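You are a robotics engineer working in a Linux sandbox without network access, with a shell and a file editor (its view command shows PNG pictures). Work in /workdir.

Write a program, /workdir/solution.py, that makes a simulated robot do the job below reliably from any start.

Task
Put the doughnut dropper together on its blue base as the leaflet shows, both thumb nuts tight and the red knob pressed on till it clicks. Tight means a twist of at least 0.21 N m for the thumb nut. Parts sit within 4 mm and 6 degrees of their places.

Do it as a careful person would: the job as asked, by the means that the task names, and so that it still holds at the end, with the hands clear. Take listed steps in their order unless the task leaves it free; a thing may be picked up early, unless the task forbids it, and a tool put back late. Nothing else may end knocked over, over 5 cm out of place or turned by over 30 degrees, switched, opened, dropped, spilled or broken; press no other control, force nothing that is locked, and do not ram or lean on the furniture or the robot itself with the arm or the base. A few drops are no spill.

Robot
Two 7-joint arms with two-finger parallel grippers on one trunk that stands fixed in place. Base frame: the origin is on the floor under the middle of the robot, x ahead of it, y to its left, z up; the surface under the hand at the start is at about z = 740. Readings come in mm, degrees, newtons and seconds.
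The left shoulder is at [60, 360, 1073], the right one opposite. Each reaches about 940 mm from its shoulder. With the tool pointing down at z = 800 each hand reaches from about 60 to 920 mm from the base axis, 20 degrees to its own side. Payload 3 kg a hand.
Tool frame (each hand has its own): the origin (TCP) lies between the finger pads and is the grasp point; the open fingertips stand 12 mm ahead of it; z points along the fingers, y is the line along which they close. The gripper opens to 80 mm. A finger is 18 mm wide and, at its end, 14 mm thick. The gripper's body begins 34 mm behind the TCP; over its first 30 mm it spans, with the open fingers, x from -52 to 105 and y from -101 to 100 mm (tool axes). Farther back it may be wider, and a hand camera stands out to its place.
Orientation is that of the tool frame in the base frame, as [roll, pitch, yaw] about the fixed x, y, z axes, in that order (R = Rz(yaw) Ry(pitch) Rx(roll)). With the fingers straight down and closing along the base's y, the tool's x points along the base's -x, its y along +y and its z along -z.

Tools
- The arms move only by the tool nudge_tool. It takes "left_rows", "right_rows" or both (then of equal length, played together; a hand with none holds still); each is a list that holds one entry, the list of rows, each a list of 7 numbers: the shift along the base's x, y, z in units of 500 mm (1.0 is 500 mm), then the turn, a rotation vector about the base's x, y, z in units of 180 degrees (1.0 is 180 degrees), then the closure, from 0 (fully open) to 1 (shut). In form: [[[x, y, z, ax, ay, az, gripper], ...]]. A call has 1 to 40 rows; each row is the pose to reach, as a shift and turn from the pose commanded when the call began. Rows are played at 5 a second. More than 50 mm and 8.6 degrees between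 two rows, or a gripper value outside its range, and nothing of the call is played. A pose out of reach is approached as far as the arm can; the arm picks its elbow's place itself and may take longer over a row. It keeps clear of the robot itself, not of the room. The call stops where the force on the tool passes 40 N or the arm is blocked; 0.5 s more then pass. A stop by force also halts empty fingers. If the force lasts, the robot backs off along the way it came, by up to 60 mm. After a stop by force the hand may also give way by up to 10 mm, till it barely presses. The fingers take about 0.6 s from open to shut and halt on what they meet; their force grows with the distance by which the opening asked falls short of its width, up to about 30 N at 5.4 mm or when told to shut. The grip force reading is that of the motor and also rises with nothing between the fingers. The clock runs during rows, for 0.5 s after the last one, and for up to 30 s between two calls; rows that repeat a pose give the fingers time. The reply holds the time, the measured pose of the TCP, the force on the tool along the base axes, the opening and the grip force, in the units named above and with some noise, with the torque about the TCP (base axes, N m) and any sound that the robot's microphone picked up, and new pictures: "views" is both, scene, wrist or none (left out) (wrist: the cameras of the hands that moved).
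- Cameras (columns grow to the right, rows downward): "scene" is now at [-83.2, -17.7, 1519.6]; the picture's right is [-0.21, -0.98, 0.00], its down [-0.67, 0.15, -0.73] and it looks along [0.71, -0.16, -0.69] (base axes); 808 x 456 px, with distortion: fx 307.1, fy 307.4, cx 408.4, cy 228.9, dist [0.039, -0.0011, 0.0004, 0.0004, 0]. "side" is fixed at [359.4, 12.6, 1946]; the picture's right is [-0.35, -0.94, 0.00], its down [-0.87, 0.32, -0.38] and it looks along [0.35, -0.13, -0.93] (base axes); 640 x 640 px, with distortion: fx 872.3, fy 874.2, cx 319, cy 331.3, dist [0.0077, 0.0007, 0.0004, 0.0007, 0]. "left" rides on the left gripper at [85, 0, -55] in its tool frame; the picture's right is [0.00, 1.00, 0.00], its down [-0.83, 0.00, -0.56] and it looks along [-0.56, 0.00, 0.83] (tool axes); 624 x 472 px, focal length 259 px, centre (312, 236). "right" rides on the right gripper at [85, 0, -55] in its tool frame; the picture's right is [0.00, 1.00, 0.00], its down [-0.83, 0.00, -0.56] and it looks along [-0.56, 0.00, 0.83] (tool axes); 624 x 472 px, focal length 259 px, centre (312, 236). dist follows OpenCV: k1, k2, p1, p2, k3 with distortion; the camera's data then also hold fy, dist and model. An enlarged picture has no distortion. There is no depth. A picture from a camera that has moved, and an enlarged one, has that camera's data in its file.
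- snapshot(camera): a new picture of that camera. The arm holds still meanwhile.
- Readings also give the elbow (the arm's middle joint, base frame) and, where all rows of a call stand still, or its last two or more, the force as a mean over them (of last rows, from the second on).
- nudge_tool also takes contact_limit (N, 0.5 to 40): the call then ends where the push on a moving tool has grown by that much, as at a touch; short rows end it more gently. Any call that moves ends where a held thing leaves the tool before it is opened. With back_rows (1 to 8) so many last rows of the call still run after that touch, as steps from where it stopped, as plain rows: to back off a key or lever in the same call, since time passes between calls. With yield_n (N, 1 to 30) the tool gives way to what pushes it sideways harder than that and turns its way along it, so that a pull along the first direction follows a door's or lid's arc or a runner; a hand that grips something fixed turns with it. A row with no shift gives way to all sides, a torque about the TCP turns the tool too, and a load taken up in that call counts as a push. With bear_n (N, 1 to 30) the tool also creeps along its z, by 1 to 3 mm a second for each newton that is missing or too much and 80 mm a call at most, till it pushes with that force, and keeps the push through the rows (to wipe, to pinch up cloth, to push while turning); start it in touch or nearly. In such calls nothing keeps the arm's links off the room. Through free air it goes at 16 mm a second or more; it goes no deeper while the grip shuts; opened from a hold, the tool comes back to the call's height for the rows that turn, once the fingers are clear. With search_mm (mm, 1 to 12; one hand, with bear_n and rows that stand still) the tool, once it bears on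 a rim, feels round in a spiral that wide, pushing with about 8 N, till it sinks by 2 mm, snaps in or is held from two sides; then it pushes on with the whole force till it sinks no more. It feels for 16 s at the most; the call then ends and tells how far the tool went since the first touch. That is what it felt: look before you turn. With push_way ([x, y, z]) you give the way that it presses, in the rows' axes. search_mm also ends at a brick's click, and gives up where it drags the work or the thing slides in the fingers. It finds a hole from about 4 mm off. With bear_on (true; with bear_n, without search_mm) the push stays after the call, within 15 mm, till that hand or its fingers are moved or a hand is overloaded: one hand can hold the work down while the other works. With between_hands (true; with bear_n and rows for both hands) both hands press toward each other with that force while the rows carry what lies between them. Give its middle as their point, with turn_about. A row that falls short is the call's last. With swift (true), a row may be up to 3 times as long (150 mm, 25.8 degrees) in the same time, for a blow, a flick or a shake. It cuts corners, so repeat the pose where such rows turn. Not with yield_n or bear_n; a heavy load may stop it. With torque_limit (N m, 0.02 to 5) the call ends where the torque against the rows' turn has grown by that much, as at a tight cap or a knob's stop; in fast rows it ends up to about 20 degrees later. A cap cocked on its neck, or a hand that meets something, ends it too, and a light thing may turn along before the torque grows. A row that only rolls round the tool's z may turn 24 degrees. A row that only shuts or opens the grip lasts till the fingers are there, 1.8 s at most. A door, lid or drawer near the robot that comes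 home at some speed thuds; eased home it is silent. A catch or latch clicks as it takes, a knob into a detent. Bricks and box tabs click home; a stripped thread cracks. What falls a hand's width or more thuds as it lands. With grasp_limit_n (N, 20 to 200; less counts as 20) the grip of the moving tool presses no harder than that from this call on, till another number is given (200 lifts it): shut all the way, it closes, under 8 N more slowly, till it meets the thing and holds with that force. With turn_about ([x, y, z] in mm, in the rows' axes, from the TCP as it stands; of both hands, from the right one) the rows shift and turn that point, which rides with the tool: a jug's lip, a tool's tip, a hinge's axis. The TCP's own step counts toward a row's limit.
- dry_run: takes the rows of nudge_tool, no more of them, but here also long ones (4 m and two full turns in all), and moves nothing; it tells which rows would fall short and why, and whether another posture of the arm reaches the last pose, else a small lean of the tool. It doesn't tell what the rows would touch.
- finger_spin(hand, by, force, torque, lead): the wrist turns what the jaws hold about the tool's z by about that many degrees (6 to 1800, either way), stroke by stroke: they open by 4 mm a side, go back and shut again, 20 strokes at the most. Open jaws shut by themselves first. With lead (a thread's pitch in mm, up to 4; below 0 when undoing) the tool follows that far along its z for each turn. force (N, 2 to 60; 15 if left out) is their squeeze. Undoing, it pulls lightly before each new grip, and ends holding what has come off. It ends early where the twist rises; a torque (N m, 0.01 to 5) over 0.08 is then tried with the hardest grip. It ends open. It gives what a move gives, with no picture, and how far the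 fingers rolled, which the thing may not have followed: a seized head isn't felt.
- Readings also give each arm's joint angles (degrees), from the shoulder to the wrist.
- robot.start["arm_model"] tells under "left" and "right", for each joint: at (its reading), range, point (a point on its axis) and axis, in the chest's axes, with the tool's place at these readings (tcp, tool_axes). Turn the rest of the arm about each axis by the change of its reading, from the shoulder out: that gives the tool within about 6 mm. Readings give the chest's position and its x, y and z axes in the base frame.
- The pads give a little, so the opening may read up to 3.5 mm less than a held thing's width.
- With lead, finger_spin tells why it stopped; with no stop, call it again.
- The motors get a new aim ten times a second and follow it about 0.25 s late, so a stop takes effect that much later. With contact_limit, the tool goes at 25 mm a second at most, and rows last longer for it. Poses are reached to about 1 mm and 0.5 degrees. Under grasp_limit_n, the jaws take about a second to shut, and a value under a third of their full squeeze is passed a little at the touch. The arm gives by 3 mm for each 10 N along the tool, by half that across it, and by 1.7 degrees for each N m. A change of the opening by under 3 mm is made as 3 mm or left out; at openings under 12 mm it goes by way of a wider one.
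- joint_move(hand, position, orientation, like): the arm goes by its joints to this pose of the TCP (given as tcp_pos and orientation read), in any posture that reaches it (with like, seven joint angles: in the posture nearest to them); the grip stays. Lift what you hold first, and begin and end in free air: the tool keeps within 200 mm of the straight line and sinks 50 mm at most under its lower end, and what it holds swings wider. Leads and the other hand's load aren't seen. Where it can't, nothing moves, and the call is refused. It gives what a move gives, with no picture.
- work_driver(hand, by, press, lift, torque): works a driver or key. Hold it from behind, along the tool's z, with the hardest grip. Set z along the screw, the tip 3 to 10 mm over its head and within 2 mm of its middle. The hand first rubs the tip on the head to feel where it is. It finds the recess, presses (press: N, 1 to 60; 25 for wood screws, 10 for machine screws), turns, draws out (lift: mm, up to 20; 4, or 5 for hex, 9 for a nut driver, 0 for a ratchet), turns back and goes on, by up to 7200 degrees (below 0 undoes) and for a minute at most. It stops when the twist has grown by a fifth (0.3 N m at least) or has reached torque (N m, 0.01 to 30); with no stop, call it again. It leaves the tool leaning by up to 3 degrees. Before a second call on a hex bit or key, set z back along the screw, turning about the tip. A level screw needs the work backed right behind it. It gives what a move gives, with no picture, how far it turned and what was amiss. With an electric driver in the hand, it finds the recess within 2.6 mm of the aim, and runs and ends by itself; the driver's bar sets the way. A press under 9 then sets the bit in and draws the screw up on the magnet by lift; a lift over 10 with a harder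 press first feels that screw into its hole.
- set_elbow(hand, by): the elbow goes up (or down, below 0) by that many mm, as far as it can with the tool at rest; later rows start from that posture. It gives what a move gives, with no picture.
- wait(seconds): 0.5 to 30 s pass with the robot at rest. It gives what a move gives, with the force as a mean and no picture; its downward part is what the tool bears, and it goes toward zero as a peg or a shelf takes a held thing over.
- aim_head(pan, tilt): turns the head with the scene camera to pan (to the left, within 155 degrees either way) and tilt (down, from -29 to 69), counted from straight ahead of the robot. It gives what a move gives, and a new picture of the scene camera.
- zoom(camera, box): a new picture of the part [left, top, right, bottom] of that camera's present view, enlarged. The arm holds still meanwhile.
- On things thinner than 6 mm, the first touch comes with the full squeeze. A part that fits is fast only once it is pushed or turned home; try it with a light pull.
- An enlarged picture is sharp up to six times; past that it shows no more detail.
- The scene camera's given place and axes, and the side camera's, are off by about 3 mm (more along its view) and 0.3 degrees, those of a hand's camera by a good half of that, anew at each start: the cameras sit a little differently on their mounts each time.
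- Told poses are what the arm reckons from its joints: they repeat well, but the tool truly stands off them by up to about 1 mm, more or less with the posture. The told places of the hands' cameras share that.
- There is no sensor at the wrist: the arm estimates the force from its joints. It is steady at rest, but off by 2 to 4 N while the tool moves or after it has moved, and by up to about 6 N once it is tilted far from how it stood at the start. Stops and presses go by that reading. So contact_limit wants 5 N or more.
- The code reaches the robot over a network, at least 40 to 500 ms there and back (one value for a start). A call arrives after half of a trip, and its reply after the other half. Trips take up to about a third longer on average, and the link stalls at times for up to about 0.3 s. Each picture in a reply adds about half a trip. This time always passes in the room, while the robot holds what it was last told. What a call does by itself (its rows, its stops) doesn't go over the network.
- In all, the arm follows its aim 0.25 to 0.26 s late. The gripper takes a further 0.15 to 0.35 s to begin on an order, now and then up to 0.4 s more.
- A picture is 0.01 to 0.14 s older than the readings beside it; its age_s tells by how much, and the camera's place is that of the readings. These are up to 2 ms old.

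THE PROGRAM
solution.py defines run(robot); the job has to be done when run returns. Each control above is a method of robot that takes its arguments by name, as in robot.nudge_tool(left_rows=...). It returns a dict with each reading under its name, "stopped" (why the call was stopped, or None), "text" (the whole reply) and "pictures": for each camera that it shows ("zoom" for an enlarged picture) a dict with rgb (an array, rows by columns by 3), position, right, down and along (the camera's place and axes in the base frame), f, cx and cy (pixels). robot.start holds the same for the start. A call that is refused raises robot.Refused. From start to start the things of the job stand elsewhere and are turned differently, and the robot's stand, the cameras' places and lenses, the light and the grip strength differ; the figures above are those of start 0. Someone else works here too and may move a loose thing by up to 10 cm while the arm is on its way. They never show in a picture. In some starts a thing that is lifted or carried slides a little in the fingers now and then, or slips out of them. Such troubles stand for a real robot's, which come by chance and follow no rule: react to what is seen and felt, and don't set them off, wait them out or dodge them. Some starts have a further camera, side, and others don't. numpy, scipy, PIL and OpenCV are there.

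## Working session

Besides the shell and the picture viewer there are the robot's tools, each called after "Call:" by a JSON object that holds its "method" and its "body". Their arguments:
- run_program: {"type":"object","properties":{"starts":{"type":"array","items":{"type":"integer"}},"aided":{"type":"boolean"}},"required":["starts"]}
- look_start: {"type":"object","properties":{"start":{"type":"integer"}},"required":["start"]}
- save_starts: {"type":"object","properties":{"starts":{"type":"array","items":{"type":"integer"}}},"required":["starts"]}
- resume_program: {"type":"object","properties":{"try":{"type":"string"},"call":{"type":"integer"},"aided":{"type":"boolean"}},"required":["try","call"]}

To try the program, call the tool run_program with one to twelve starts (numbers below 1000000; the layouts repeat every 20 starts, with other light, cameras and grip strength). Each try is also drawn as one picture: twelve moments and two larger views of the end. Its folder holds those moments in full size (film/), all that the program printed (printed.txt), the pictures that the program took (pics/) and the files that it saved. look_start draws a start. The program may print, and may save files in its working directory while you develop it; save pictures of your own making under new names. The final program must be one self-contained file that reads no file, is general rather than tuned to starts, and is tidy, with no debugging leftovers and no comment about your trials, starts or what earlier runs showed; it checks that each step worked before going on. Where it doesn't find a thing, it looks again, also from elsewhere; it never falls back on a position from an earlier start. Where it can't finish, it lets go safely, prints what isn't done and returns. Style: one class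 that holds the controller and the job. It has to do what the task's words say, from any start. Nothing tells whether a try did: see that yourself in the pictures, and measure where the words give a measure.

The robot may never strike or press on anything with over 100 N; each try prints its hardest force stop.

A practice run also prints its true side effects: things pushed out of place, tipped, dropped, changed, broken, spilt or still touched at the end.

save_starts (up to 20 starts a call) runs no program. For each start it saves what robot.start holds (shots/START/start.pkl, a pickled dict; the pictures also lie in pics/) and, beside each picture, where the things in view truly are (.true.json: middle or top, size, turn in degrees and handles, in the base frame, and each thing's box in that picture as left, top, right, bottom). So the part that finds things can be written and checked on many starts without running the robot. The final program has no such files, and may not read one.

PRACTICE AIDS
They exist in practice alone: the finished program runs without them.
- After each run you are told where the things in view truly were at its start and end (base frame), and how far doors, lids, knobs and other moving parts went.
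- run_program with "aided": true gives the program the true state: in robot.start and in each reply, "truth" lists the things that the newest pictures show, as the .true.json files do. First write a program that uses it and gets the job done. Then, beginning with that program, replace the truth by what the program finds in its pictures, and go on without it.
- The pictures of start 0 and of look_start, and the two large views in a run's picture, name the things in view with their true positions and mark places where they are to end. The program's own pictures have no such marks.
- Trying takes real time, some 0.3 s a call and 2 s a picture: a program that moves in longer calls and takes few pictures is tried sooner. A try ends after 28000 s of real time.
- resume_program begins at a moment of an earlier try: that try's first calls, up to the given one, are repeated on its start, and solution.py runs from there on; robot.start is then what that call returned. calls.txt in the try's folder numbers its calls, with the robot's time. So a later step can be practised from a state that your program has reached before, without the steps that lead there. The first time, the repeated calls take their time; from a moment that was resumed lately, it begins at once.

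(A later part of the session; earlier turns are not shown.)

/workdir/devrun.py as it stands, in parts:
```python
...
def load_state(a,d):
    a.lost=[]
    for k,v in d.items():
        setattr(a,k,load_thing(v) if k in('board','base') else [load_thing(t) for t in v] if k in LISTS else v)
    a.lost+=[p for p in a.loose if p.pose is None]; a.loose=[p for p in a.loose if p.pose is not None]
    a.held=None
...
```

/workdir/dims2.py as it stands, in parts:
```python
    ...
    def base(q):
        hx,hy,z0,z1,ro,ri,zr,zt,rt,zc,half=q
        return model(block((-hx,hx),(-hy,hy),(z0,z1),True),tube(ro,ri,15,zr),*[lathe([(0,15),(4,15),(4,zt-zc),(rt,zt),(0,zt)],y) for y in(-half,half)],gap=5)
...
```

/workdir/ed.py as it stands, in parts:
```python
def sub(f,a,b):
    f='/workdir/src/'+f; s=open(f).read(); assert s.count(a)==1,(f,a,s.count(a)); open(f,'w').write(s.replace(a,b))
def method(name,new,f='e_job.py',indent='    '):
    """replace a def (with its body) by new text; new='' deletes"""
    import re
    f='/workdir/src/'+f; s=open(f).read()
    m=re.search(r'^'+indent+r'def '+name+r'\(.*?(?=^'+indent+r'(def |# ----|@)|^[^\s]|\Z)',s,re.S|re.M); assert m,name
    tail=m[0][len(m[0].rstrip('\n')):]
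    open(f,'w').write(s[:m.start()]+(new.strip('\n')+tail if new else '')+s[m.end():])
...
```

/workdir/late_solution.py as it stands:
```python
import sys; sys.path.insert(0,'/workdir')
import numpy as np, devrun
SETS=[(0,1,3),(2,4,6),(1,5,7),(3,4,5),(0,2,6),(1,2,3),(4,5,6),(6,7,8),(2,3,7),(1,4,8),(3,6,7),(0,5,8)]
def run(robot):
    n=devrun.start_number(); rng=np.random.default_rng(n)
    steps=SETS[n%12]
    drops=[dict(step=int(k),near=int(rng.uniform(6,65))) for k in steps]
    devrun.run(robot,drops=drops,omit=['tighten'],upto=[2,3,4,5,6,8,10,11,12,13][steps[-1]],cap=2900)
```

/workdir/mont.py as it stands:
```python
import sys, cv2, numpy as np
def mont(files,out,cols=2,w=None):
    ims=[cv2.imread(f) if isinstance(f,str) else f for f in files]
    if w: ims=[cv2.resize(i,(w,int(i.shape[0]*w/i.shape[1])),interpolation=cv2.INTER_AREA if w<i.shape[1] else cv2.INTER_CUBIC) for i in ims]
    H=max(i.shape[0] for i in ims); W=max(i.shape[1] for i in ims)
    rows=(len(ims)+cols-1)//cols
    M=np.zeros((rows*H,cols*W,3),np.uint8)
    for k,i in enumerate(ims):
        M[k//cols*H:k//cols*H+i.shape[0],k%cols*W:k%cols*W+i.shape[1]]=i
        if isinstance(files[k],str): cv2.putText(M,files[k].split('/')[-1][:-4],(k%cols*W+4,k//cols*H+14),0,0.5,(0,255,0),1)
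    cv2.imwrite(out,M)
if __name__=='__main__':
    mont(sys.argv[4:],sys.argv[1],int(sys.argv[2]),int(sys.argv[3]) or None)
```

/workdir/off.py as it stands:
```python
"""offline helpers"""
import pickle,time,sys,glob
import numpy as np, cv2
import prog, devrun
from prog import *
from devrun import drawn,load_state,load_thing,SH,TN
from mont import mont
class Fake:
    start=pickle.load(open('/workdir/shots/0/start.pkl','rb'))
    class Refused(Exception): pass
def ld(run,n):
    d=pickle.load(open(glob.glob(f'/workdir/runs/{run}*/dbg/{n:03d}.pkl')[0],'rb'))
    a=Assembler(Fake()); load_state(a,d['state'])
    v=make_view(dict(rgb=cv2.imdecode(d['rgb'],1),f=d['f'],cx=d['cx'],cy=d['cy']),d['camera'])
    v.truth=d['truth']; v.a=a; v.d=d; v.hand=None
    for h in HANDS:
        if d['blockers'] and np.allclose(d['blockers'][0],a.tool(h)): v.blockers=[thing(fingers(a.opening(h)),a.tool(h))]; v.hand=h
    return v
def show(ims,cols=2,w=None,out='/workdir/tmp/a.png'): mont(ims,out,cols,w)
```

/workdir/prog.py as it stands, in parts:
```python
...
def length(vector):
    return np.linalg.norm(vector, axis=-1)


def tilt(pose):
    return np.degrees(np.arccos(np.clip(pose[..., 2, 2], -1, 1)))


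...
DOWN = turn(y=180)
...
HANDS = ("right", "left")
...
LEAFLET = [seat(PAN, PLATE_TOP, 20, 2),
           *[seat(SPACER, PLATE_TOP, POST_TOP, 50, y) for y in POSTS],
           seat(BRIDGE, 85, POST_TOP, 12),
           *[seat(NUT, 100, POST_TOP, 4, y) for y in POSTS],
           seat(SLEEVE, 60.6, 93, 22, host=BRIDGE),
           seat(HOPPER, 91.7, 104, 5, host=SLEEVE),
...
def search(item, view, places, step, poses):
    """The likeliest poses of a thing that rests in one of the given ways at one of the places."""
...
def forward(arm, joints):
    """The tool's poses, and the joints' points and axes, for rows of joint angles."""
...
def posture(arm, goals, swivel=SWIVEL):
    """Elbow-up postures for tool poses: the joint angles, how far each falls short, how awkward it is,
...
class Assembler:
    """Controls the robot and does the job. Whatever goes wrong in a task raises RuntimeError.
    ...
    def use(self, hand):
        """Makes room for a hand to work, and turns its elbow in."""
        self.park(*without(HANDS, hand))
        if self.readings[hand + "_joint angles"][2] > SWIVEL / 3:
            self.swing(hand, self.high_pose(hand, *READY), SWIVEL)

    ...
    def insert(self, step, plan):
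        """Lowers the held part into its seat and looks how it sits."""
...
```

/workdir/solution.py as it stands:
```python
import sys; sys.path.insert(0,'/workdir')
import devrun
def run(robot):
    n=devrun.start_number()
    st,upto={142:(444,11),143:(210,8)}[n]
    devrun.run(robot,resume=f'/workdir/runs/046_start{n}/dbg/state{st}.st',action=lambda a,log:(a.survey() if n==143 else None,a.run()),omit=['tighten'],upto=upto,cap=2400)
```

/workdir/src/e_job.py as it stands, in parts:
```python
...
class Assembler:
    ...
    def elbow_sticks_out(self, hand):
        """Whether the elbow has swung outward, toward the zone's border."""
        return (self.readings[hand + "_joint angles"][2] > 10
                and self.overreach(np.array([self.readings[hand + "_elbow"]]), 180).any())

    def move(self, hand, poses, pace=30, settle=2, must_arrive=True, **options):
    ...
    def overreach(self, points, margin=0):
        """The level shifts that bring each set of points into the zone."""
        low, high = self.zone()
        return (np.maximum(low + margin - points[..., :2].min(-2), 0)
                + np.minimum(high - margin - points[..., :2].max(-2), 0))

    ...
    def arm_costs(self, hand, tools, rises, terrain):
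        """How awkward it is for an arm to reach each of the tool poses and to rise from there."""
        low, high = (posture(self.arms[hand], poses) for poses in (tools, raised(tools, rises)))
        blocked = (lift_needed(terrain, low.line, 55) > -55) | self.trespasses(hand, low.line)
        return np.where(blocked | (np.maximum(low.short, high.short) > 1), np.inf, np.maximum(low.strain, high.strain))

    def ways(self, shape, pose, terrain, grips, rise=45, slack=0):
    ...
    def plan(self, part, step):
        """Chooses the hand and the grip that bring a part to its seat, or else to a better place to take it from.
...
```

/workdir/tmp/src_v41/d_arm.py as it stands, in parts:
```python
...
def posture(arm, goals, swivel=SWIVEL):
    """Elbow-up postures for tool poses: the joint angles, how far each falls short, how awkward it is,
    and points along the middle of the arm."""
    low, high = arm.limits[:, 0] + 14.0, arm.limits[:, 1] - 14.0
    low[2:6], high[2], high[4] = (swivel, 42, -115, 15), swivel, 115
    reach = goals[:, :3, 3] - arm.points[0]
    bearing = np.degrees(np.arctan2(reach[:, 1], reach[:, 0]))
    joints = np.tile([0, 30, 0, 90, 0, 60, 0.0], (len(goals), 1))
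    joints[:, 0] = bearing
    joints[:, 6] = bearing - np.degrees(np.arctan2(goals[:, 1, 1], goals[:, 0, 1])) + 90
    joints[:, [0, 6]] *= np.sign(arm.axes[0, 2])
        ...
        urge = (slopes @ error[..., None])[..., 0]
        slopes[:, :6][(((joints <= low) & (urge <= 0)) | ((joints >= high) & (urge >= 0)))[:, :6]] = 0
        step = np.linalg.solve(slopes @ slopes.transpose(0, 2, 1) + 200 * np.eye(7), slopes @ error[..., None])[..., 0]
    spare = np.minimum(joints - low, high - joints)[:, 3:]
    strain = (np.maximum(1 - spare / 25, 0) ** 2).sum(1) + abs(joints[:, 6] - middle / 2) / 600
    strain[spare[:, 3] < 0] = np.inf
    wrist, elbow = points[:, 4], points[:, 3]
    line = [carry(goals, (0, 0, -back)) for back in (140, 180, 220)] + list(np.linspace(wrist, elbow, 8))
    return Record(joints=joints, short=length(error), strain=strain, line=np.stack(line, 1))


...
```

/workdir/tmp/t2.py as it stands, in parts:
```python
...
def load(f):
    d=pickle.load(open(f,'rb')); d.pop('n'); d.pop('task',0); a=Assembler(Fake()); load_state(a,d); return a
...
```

```bash
cd /workdir; grep -B1 -h "set_elbow" runs/0[0-4]*/out.txt | sed -E 's/^(\[[0-9]+\]) +\. ([a-z_]+ .).* q /\1 \2 q /' | cut -c1-150 | head -40
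```

```text
[298] nudge_tool l q [-15  57  52 108  19   3 -83] elb [ 359  372 1203] 
[299] set_elbow l q [  17   41   17  101   80   24 -120] elb [ 307  259 1261] left hand out of reach, approached as far as the arm can: row 1
--
[177] nudge_tool r q [ -25   31   35  120   55   34 -120] elb [ 280 -411 1309] 
[178] set_elbow r q [ -17   28   26  120   61   38 -123] elb [ 277 -387 1315] right hand out of reach, approached as far as the arm can: row 1
--
[451] nudge_tool l q [-14  38  29 121  19  22 -98] elb [ 312  380 1279] 
[452] set_elbow l q [  -6   36   21  120   29   24 -105] elb [ 308  354 1285] left hand out of reach, approached as far as the arm can: row 1
--
[218] nudge_tool l q [ -19   58   55  104   41   20 -116] elb [ 360  393 1198] 
[219] set_elbow l q [   5   43   25  100   75   39 -131] elb [ 327  302 1252] left hand out of reach, approached as far as the arm can: row 1
--
[169] nudge_tool r q [ -25   36   35  116   63   32 -128] elb [ 297 -420 1289] 
[170] set_elbow r q [ -17   33   26  116   68   36 -130] elb [ 296 -396 1296] right hand out of reach, approached as far as the arm can: row 1
--
[309] nudge_tool l q [-52  47 101 110 -47  90  30] elb [ 259  486 1299] 
[310] set_elbow l q [-64   9  95 113 -13  72   6] elb [ 153  364 1386] 
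[311] nudge_tool l q [-55  17  71 100 -17  76  20] elb [ 192  412 1367] 
[312] set_elbow l q [-49  13  63 100 -12  75  17] elb [ 187  394 1372] left hand out of reach, approached as far as the arm can: row 1
--
[323] nudge_tool l q [-52  50 102 110 -49  91  31] elb [ 267  491 1289] 
[324] set_elbow l q [-65   9  96 113 -12  72   5] elb [ 151  361 1387] 
[325] nudge_tool l q [-55  17  71 100 -16  75  20] elb [ 190  410 1368] 
[326] set_elbow l q [-48  12  62 100 -11  74  16] elb [ 185  390 1373] left hand out of reach, approached as far as the arm can: row 1
--
[337] nudge_tool l q [-51  53 103 109 -51  93  33] elb [ 274  495 1279] 
[338] set_elbow l q [-61  18  95 112 -21  75  12] elb [ 175  399 1376] 
[339] nudge_tool l q [-58  21  77  99 -21  77  22] elb [ 196  427 1362] 
[340] set_elbow l q [-31   8  42 100  -6  74  12] elb [ 180  367 1377] left hand out of reach, approached as far as the arm can: row 1
--
[351] nudge_tool l q [-51  53 103 109 -51  94  32] elb [ 275  495 1279] 
[352] set_elbow l q [-61  18  95 112 -21  75  12] elb [ 176  399 1376] 
[353] nudge_tool l q [-58  21  77  99 -21  77  23] elb [ 197  428 1362] 
[354] set_elbow l q [-36   9  48 100  -7  74  14] elb [ 182  373 1376] left hand out of reach, approached as far as the arm can: row 1
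--
[365] nudge_tool l q [-51  53 103 109 -52  93  33] elb [ 275  497 1277] 
[366] set_elbow l q [-61  18  95 113 -21  75  12] elb [ 175  398 1376] 
[367] nudge_tool l q [-58  21  77  99 -21  77  23] elb [ 198  430 1361] 
[368] set_elbow l q [-34   9  46 100  -7  74  13] elb [ 182  371 1376] left hand out of reach, approached as far as the arm can: row 1
--
```

```bash
cd /workdir; cat > tmp/drift.py <<'E'
import sys; sys.path.insert(0,'/workdir')
from off import *
import re
a=Assembler(Fake())
rows=[]
for f in sorted(glob.glob('runs/04[0-8]*/out.txt')+glob.glob('runs/03[789]*/out.txt')):
    for l in open(f):
        r=re.search(r'^\[(\d+)\]\s+\. nudge_tool ([rl]) (\d+).* q \[([^\]]*)\] elb \[([^\]]*)\]',l)
        if r: rows.append((r[2]=='l',*np.array(r[4].split(),float),*np.array(r[5].split(),float)))
rows=np.array(rows); print(len(rows))
import matplotlib; matplotlib.use('Agg')
E
python3 -c "import matplotlib" 2>&1; sed -i '$d' tmp/drift.py; cat >> tmp/drift.py <<'E'
for h,name in enumerate(HANDS):
    R=rows[rows[:,0]==h]; q=R[:,1:8]; arm=a.arms[name]
    T=forward(arm,q)[0]; P=posture(arm,T); P0=posture(arm,T,0)
    ok=P.short<2
    out=(R[:,9]-P.line[:,-1,1])*(1 if h else -1)
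    print(name,len(R),ok.mean())
    for lo in range(10,90,5):
        m=ok&(P.joints[:,5]>=lo)&(P.joints[:,5]<lo+5)
        if m.any(): print(' j6',lo,m.sum(),'j3 pct',np.percentile(q[m,2],[50,90,100]).round(),'elbow out',np.percentile(out[m],[50,90,100]).round())
    lean=np.degrees(np.arcsin(((T[:,:3,3]-arm.points[0])[:,:2]*T[:,:2,2]).sum(1)/length((T[:,:3,3]-arm.points[0])[:,:2])))
    side=np.degrees(np.arcsin(np.cross((T[:,:3,3]-arm.points[0])[:,:2],T[:,:2,2])/length((T[:,:3,3]-arm.points[0])[:,:2])))*(-1 if h else 1)
    print('   median/max j3 by lean (rows) and side (cols, + = points inward)')
    for lo in range(-60,60,15):
        print('  ',lo,[ (int(np.median(q[m,2])),int(q[m,2].max())) if m.any() else None for s in range(-60,60,20) for m in [(lean>=lo)&(lean<lo+15)&(side>=s)&(side<s+20)]])
E
python3 tmp/drift.py 2>&1 | grep -v Warn
```

```text
Traceback (most recent call last):
  File "<string>", line 1, in <module>
    import matplotlib
ModuleNotFoundError: No module named 'matplotlib'
  side=np.degrees(np.arcsin(np.cross((T[:,:3,3]-arm.points[0])[:,:2],T[:,:2,2])/length((T[:,:3,3]-arm.points[0])[:,:2])))*(-1 if h else 1)
7970
right 6474 0.9995366079703429
 j6 15 34 j3 pct [-8. -3. 21.] elbow out [17. 30. 72.]
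 j6 20 41 j3 pct [-7. 14. 30.] elbow out [ 21.  55. 117.]
 j6 25 178 j3 pct [-5.  5. 31.] elbow out [ 24.  43. 119.]
 j6 30 248 j3 pct [-4.  6. 48.] elbow out [ 25.  44. 135.]
 j6 35 601 j3 pct [-2.  9. 23.] elbow out [30. 50. 90.]
 j6 40 486 j3 pct [ 0. 16. 41.] elbow out [ 29.  67. 158.]
 j6 45 578 j3 pct [-2.  7. 31.] elbow out [ 26.  46. 115.]
 j6 50 876 j3 pct [-1.  5. 37.] elbow out [ 24.  41. 124.]
 j6 55 855 j3 pct [-3.  5. 35.] elbow out [ 22.  38. 102.]
 j6 60 629 j3 pct [-2.  5. 25.] elbow out [20. 34. 64.]
 j6 65 358 j3 pct [-3.  6. 24.] elbow out [17. 31. 77.]
 j6 70 1350 j3 pct [-10.  -1.  25.] elbow out [ 3. 13. 75.]
 j6 75 73 j3 pct [-4.  6. 23.] elbow out [14. 23. 49.]
 j6 80 50 j3 pct [-4.  0.  2.] elbow out [15. 27. 30.]
 j6 85 44 j3 pct [-2.  2. 11.] elbow out [17. 27. 58.]
   median/max j3 by lean (rows) and side (cols, + = points inward)
   -60 [None, None, None, None, None, None]
   -45 [(-4, 3), (-2, -2), (10, 11), None, None, None]
   -30 [(-2, 1), (-3, 2), (-3, 9), (-4, 18), None, None]
   -15 [(-3, -2), (-3, 8), (-5, 21), (-6, 25), (13, 20), None]
   0 [(-6, 5), (0, 5), (-4, 27), (-4, 25), (17, 36), None]
   15 [(-35, -16), (-2, 2), (5, 23), (10, 31), (36, 48), (25, 37)]
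   30 [(-26, -26), (-7, -3), None, None, None, None]
   45 [None, (-29, -29), None, None, None, None]
left 1496 0.9973262032085561
 j6 15 14 j3 pct [-5. -1. 12.] elbow out [12. 17. 75.]
 j6 20 26 j3 pct [ 3. 22. 32.] elbow out [ 36.  85. 107.]
 j6 25 35 j3 pct [ 4. 16. 31.] elbow out [ 33.  60. 106.]
 j6 30 66 j3 pct [ 2. 10. 19.] elbow out [32. 54. 82.]
 j6 35 183 j3 pct [ 1. 22. 52.] elbow out [ 29.  92. 178.]
 j6 40 152 j3 pct [ 4. 29. 34.] elbow out [29. 83. 98.]
 j6 45 138 j3 pct [ 4. 15. 31.] elbow out [30. 56. 78.]
 j6 50 160 j3 pct [ 0. 10. 37.] elbow out [19. 45. 88.]
 j6 55 174 j3 pct [ 2. 68. 72.] elbow out [ 21.  43. 180.]
 j6 60 136 j3 pct [ 3. 20. 91.] elbow out [23. 63. 96.]
 j6 65 82 j3 pct [  0.  90. 103.] elbow out [ 16. 100. 164.]
 j6 70 299 j3 pct [ -5.  70. 110.] elbow out [  4.  34. 172.]
 j6 75 10 j3 pct [-5.  3. 12.] elbow out [10. 32. 48.]
 j6 80 5 j3 pct [25. 43. 43.] elbow out [ 43. 151. 152.]
 j6 85 10 j3 pct [32. 44. 44.] elbow out [101. 149. 149.]
   median/max j3 by lean (rows) and side (cols, + = points inward)
   -60 [None, None, None, None, None, None]
   -45 [None, None, None, None, None, None]
   -30 [None, None, (1, 12), (26, 26), (-4, 15), (23, 23)]
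   -15 [(6, 11), (5, 12), (18, 110), (4, 105), (3, 17), (41, 44)]
   0 [(6, 10), (1, 10), (-4, 73), (-2, 73), (0, 29), (5, 9)]
   15 [(2, 8), (4, 13), (-6, 15), (8, 34), (12, 23), (16, 20)]
   30 [(1, 8), (-4, 9), (-51, -50), (16, 16), (15, 52), (40, 55)]
   45 [None, (-4, -1), None, None, None, None]
```

```bash
cd /workdir; sed -i '/^for h,name in enumerate/,$d' tmp/drift.py; cat >> tmp/drift.py <<'E'
R=rows[rows[:,0]==0]; q=R[:,1:8]; arm=a.arms['right']
T=forward(arm,q)[0]; P=posture(arm,T); pe=P.line[:,-1]
d=(T[:,:3,3]-arm.points[0])[:,:2]; d/=length(d)[:,None]; n=np.c_[-d[:,1],d[:,0]]
for nm,s in (('zy',T[:,1,2]),('perp',(T[:,:2,2]*n).sum(1))):
    out=pe[:,1]-R[:,9]
    print(nm)
    for lo in np.arange(-.7,.9,.1):
        m=(s>=lo)&(s<lo+.1)&(P.short<2)
        if m.any(): print('  ',round(lo,1),m.sum(),np.percentile(out[m],[10,50,90,100]).round(),'planned min',pe[m,1].min().round(),'real min',R[m,9].min())
m=R[:,9]<-385
s=(T[:,:2,2]*n).sum(1)
for x in zip(R[m,9],pe[m,1].round(),T[m,1,2].round(2),s[m].round(2),T[m,:3,3].round(),q[m,2]): print(*x)
E
python3 tmp/drift.py 2>&1 | grep -v Warn
```

```text
7970
zy
   -0.7 40 [-16.  20.  32.  33.] planned min -249.0 real min -262.0
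   -0.6 35 [ 2. 16. 21. 27.] planned min -318.0 real min -320.0
   -0.5 54 [ 9. 19. 32. 33.] planned min -328.0 real min -327.0
   -0.4 59 [ 4. 21. 34. 55.] planned min -326.0 real min -328.0
   -0.3 108 [ 3. 24. 41. 58.] planned min -354.0 real min -348.0
   -0.2 456 [-3. 22. 42. 67.] planned min -359.0 real min -359.0
   -0.1 2552 [ 1. 18. 36. 87.] planned min -428.0 real min -417.0
   -0.0 2444 [  1.  16.  35. 113.] planned min -414.0 real min -403.0
   0.1 334 [13. 30. 43. 66.] planned min -355.0 real min -363.0
   0.2 112 [11. 32. 69. 88.] planned min -401.0 real min -413.0
   0.3 82 [16. 51. 78. 88.] planned min -394.0 real min -412.0
   0.4 30 [ 32.  77.  92. 119.] planned min -338.0 real min -395.0
   0.5 26 [ 18.  67. 113. 135.] planned min -377.0 real min -438.0
   0.6 31 [ 79. 142. 155. 158.] planned min -331.0 real min -386.0
   0.7 26 [ 41.  96. 109. 124.] planned min -330.0 real min -425.0
perp
   -0.7 71 [ 9. 21. 31. 33.] planned min -317.0 real min -318.0
   -0.6 68 [13. 23. 32. 34.] planned min -318.0 real min -320.0
   -0.5 54 [-22.  15.  26.  33.] planned min -328.0 real min -327.0
   -0.4 96 [ 5. 23. 38. 43.] planned min -326.0 real min -328.0
   -0.3 246 [ 5. 20. 42. 65.] planned min -354.0 real min -348.0
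   -0.2 486 [ 6. 33. 47. 87.] planned min -359.0 real min -359.0
   -0.1 2577 [  1.  17.  35. 113.] planned min -428.0 real min -417.0
   -0.0 2393 [ 1. 17. 34. 70.] planned min -414.0 real min -403.0
   0.1 150 [ 7. 28. 60. 88.] planned min -355.0 real min -360.0
   0.2 137 [12. 36. 74. 81.] planned min -401.0 real min -413.0
   0.3 48 [ 17.  70.  90. 119.] planned min -391.0 real min -412.0
   0.4 13 [ 11.  99. 110. 135.] planned min -338.0 real min -438.0
   0.5 47 [ 28. 130. 153. 158.] planned min -377.0 real min -407.0
   0.6 25 [ 56.  98. 109. 124.] planned min -331.0 real min -425.0
   0.7 2 [41. 41. 41. 41.] planned min -330.0 real min -371.0
-396.0 -343.0 -0.0 -0.0 [ 746. -403.  926.] 10.0
-403.0 -345.0 0.01 0.01 [ 750. -407.  918.] 12.0
-401.0 -367.0 -0.01 -0.01 [ 675. -480.  838.] -1.0
-394.0 -368.0 0.01 0.01 [ 700. -471.  946.] -1.0
-411.0 -376.0 -0.01 -0.01 [ 721. -497.  950.] 4.0
-389.0 -360.0 -0.0 -0.0 [ 676. -457.  862.] -3.0
-417.0 -368.0 -0.01 -0.01 [ 679. -483.  841.] 5.0
-395.0 -364.0 0.0 0.0 [ 760. -466.  851.] -2.0
-406.0 -363.0 -0.01 -0.0 [ 767. -464.  859.] 2.0
-396.0 -351.0 0.01 0.01 [ 744. -436.  848.] 3.0
-407.0 -377.0 0.5 0.51 [ 732. -430.  820.] -3.0
-412.0 -391.0 0.36 0.33 [ 749. -427.  798.] -4.0
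-413.0 -400.0 0.29 0.24 [ 752. -432.  786.] -4.0
-412.0 -401.0 0.29 0.24 [ 756. -433.  792.] -4.0
-407.0 -394.0 0.32 0.28 [ 743. -423.  764.] -3.0
-408.0 -392.0 0.32 0.28 [ 740. -424.  763.] -3.0
-408.0 -391.0 0.31 0.26 [ 741. -426.  811.] -3.0
-390.0 -318.0 0.28 0.3 [ 760. -292.  844.] 16.0
-425.0 -301.0 0.74 0.67 [ 665. -203.  857.] 37.0
-419.0 -309.0 0.73 0.66 [ 668. -212.  884.] 37.0
-386.0 -238.0 0.61 0.54 [ 606. -102.  797.] 39.0
-411.0 -303.0 0.71 0.65 [ 644. -199.  870.] 35.0
-400.0 -301.0 0.75 0.67 [ 644. -201.  849.] 29.0
-391.0 -312.0 0.75 0.68 [ 739. -198.  962.] 25.0
-389.0 -308.0 0.72 0.65 [ 739. -205.  925.] 24.0
-389.0 -308.0 0.72 0.66 [ 743. -204.  932.] 24.0
-389.0 -309.0 0.72 0.65 [ 742. -205.  936.] 24.0
-398.0 -296.0 0.72 0.65 [ 741. -205.  833.] 25.0
-397.0 -296.0 0.72 0.65 [ 741. -205.  833.] 25.0
-404.0 -306.0 0.72 0.66 [ 736. -223.  851.] 25.0
-420.0 -300.0 0.75 0.67 [ 670. -200.  857.] 35.0
-386.0 -314.0 0.73 0.67 [ 762. -211.  958.] 22.0
-392.0 -309.0 0.76 0.69 [ 765. -201.  937.] 23.0
-394.0 -301.0 0.76 0.69 [ 762. -206.  833.] 22.0
-394.0 -301.0 0.76 0.69 [ 762. -206.  833.] 22.0
-401.0 -311.0 0.75 0.7 [ 761. -227.  853.] 22.0
-402.0 -363.0 0.01 0.01 [ 677. -468.  838.] 0.0
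-395.0 -299.0 0.43 0.38 [ 645. -241.  870.] 33.0
-438.0 -303.0 0.54 0.46 [ 650. -248.  869.] 48.0
-410.0 -311.0 0.52 0.46 [ 791. -248.  980.] 32.0
-415.0 -309.0 0.54 0.49 [ 791. -251.  943.] 33.0
-414.0 -308.0 0.53 0.47 [ 789. -250.  939.] 32.0
-417.0 -307.0 0.54 0.49 [ 789. -252.  923.] 33.0
-417.0 -307.0 0.54 0.49 [ 789. -252.  923.] 33.0
-421.0 -314.0 0.54 0.49 [ 784. -262.  953.] 34.0
-405.0 -329.0 0.52 0.48 [ 757. -271. 1021.] 30.0
```

```bash
cd /workdir; python3 - <<'E'
from ed import *
sub('d_arm.py','''    """Elbow-up postures for tool poses: the joint angles, how far each falls short, how awkward it is,
    and points along the middle of the arm."""''','''    """Elbow-up postures for tool poses: the joint angles, how far each falls short, how awkward it is,
    points along the middle of the arm, and the place behind the tool toward which the elbow will drift."""''')
sub('d_arm.py','''    return Record(joints=joints, short=length(error), strain=strain, line=np.stack(line, 1))''',
'''    return Record(joints=joints, short=length(error), strain=strain, line=np.stack(line, 1),
                  elbow=elbow - 130 * goals[:, :3, 2])''')
sub('e_job.py','''        return (self.readings[hand + "_joint angles"][2] > 10
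                and self.overreach(np.array([self.readings[hand + "_elbow"]]), 180).any())
''','''        return (self.readings[hand + "_joint angles"][2] > 24
                and self.overreach(np.array([self.readings[hand + "_elbow"]]), 160).any())
''')
sub('e_job.py','''        return np.where(blocked | (np.maximum(low.short, high.short) > 1), np.inf, np.maximum(low.strain, high.strain))
''','''        costs = np.maximum(low.strain, high.strain) + length(self.overreach(low.elbow[:, None], 160)) / 5
        return np.where(blocked | (np.maximum(low.short, high.short) > 1), np.inf, costs)
''')
E
bash build.sh; cat > tmp/t10.py <<'E'
import sys; sys.path.insert(0,'/workdir')
from off import *
np.set_printoptions(precision=0,suppress=True,linewidth=200)
ang=lambda t:(round(float(np.degrees(np.arctan2(t[1,1],t[0,1])))-90),round(float(tilt(t@DOWN))),round(float(t[1,2]),2))
for f in sys.argv[1:]:
    d=pickle.load(open(f,'rb')); d.pop('n'); d.pop('task')
    a=Assembler(Fake()); load_state(a,d)
    step=LEAFLET[len(a.base.riders)]
    for part in [p for p in a.loose if p.shape is step.shape]:
        t=time.time(); a.routes.clear()
        try:
            r=a.plan(part,step); t0,t1=r.start@r.grip.pose,r.end@r.grip.pose
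            print(f[5:],part.shape.name,round(tilt(part.pose)),r.hand,r.final,round(r.cost,1),'endtilt',round(tilt(r.end)),ang(t0),ang(t1),t0[:3,3],t1[:3,3],round(r.lift),'elb',posture(a.arms[r.hand],np.array([t0,t1])).elbow[:,1],round(time.time()-t),'s')
        except RuntimeError as e: print(f,e)
E
python3 tmp/t10.py runs/046_start132/dbg/state{128,151,158}.st runs/046_start142/dbg/state444.st runs/048_start143/dbg/state293.st; ls runs/046_start13[47]/dbg/*.st | tr '\n' ' '
```

```text
046_start132/dbg/state128.st spacer tube 0 right True 3.0 endtilt 0 (30, 20, 0.17) (59, 20, 0.29) [818.  30. 818.] [ 763. -205.  834.] 0 elb [-215. -306.] 2 s
046_start132/dbg/state128.st spacer tube 90 right True 12.6 endtilt 0 (-258, 42, -0.59) (44, 50, 0.53) [ 677. -123.  768.] [ 760. -208.  834.] 0 elb [-104. -338.] 21 s
046_start132/dbg/state151.st spacer tube 0 right True 3.0 endtilt 0 (30, 20, 0.17) (59, 20, 0.29) [818.  30. 818.] [ 763. -205.  834.] 0 elb [-215. -306.] 2 s
046_start132/dbg/state158.st spacer tube 0 right True 3.0 endtilt 0 (30, 20, 0.17) (59, 20, 0.29) [818.  30. 818.] [ 763. -205.  834.] 0 elb [-215. -306.] 2 s
046_start132/dbg/state158.st spacer tube 90 right False 12.9 endtilt 90 (12, 0, -0.0) (45, 0, -0.0) [ 685. -153.  766.] [592. -78. 755.] 0 elb [-226. -191.] 21 s
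046_start142/dbg/state444.st batter hopper 79 right True 7.5 endtilt 0 (-180, 41, -0.19) (57, 40, 0.54) [ 606. -164.  784.] [ 789. -253.  926.] 0 elb [-215. -378.] 0 s
048_start143/dbg/state293.st thumb nut 90 left True 6.5 endtilt 0 (25, 40, -0.27) (-74, 50, -0.74) [466. 124. 758.] [770. -49. 866.] 0 elb [263. 292.] 1 s
runs/046_start134/dbg/state000.st runs/046_start134/dbg/state022.st runs/046_start134/dbg/state054.st runs/046_start134/dbg/state075.st runs/046_start134/dbg/state095.st runs/046_start134/dbg/state112.st runs/046_start134/dbg/state122.st runs/046_start134/dbg/state198.st runs/046_start134/dbg/state215.st runs/046_start134/dbg/state235.st runs/046_start134/dbg/state301.st runs/046_start134/dbg/state337.st runs/046_start134/dbg/state369.st runs/046_start134/dbg/state385.st runs/046_start134/dbg/state394.st runs/046_start134/dbg/state405.st runs/046_start134/dbg/state413.st runs/046_start134/dbg/state455.st runs/046_start134/dbg/state482.st runs/046_start134/dbg/state498.st runs/046_start134/dbg/state519.st runs/046_start137/dbg/state000.st runs/046_start137/dbg/state024.st runs/046_start137/dbg/state056.st runs/046_start137/dbg/state074.st runs/046_start137/dbg/state098.st runs/046_start137/dbg/state112.st runs/046_start137/dbg/state119.st runs/046_start137/dbg/state187.st runs/046_start137/dbg/state205.st runs/046_start137/dbg/state213.st runs/046_start137/dbg/state243.st runs/046_start137/dbg/state261.st runs/046_start137/dbg/state268.st 
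```

```bash
cd /workdir; rm -rf tmp/src_v49; cp -r src tmp/src_v49; cp late_solution.py solution.py
```

```text
(no output)
```

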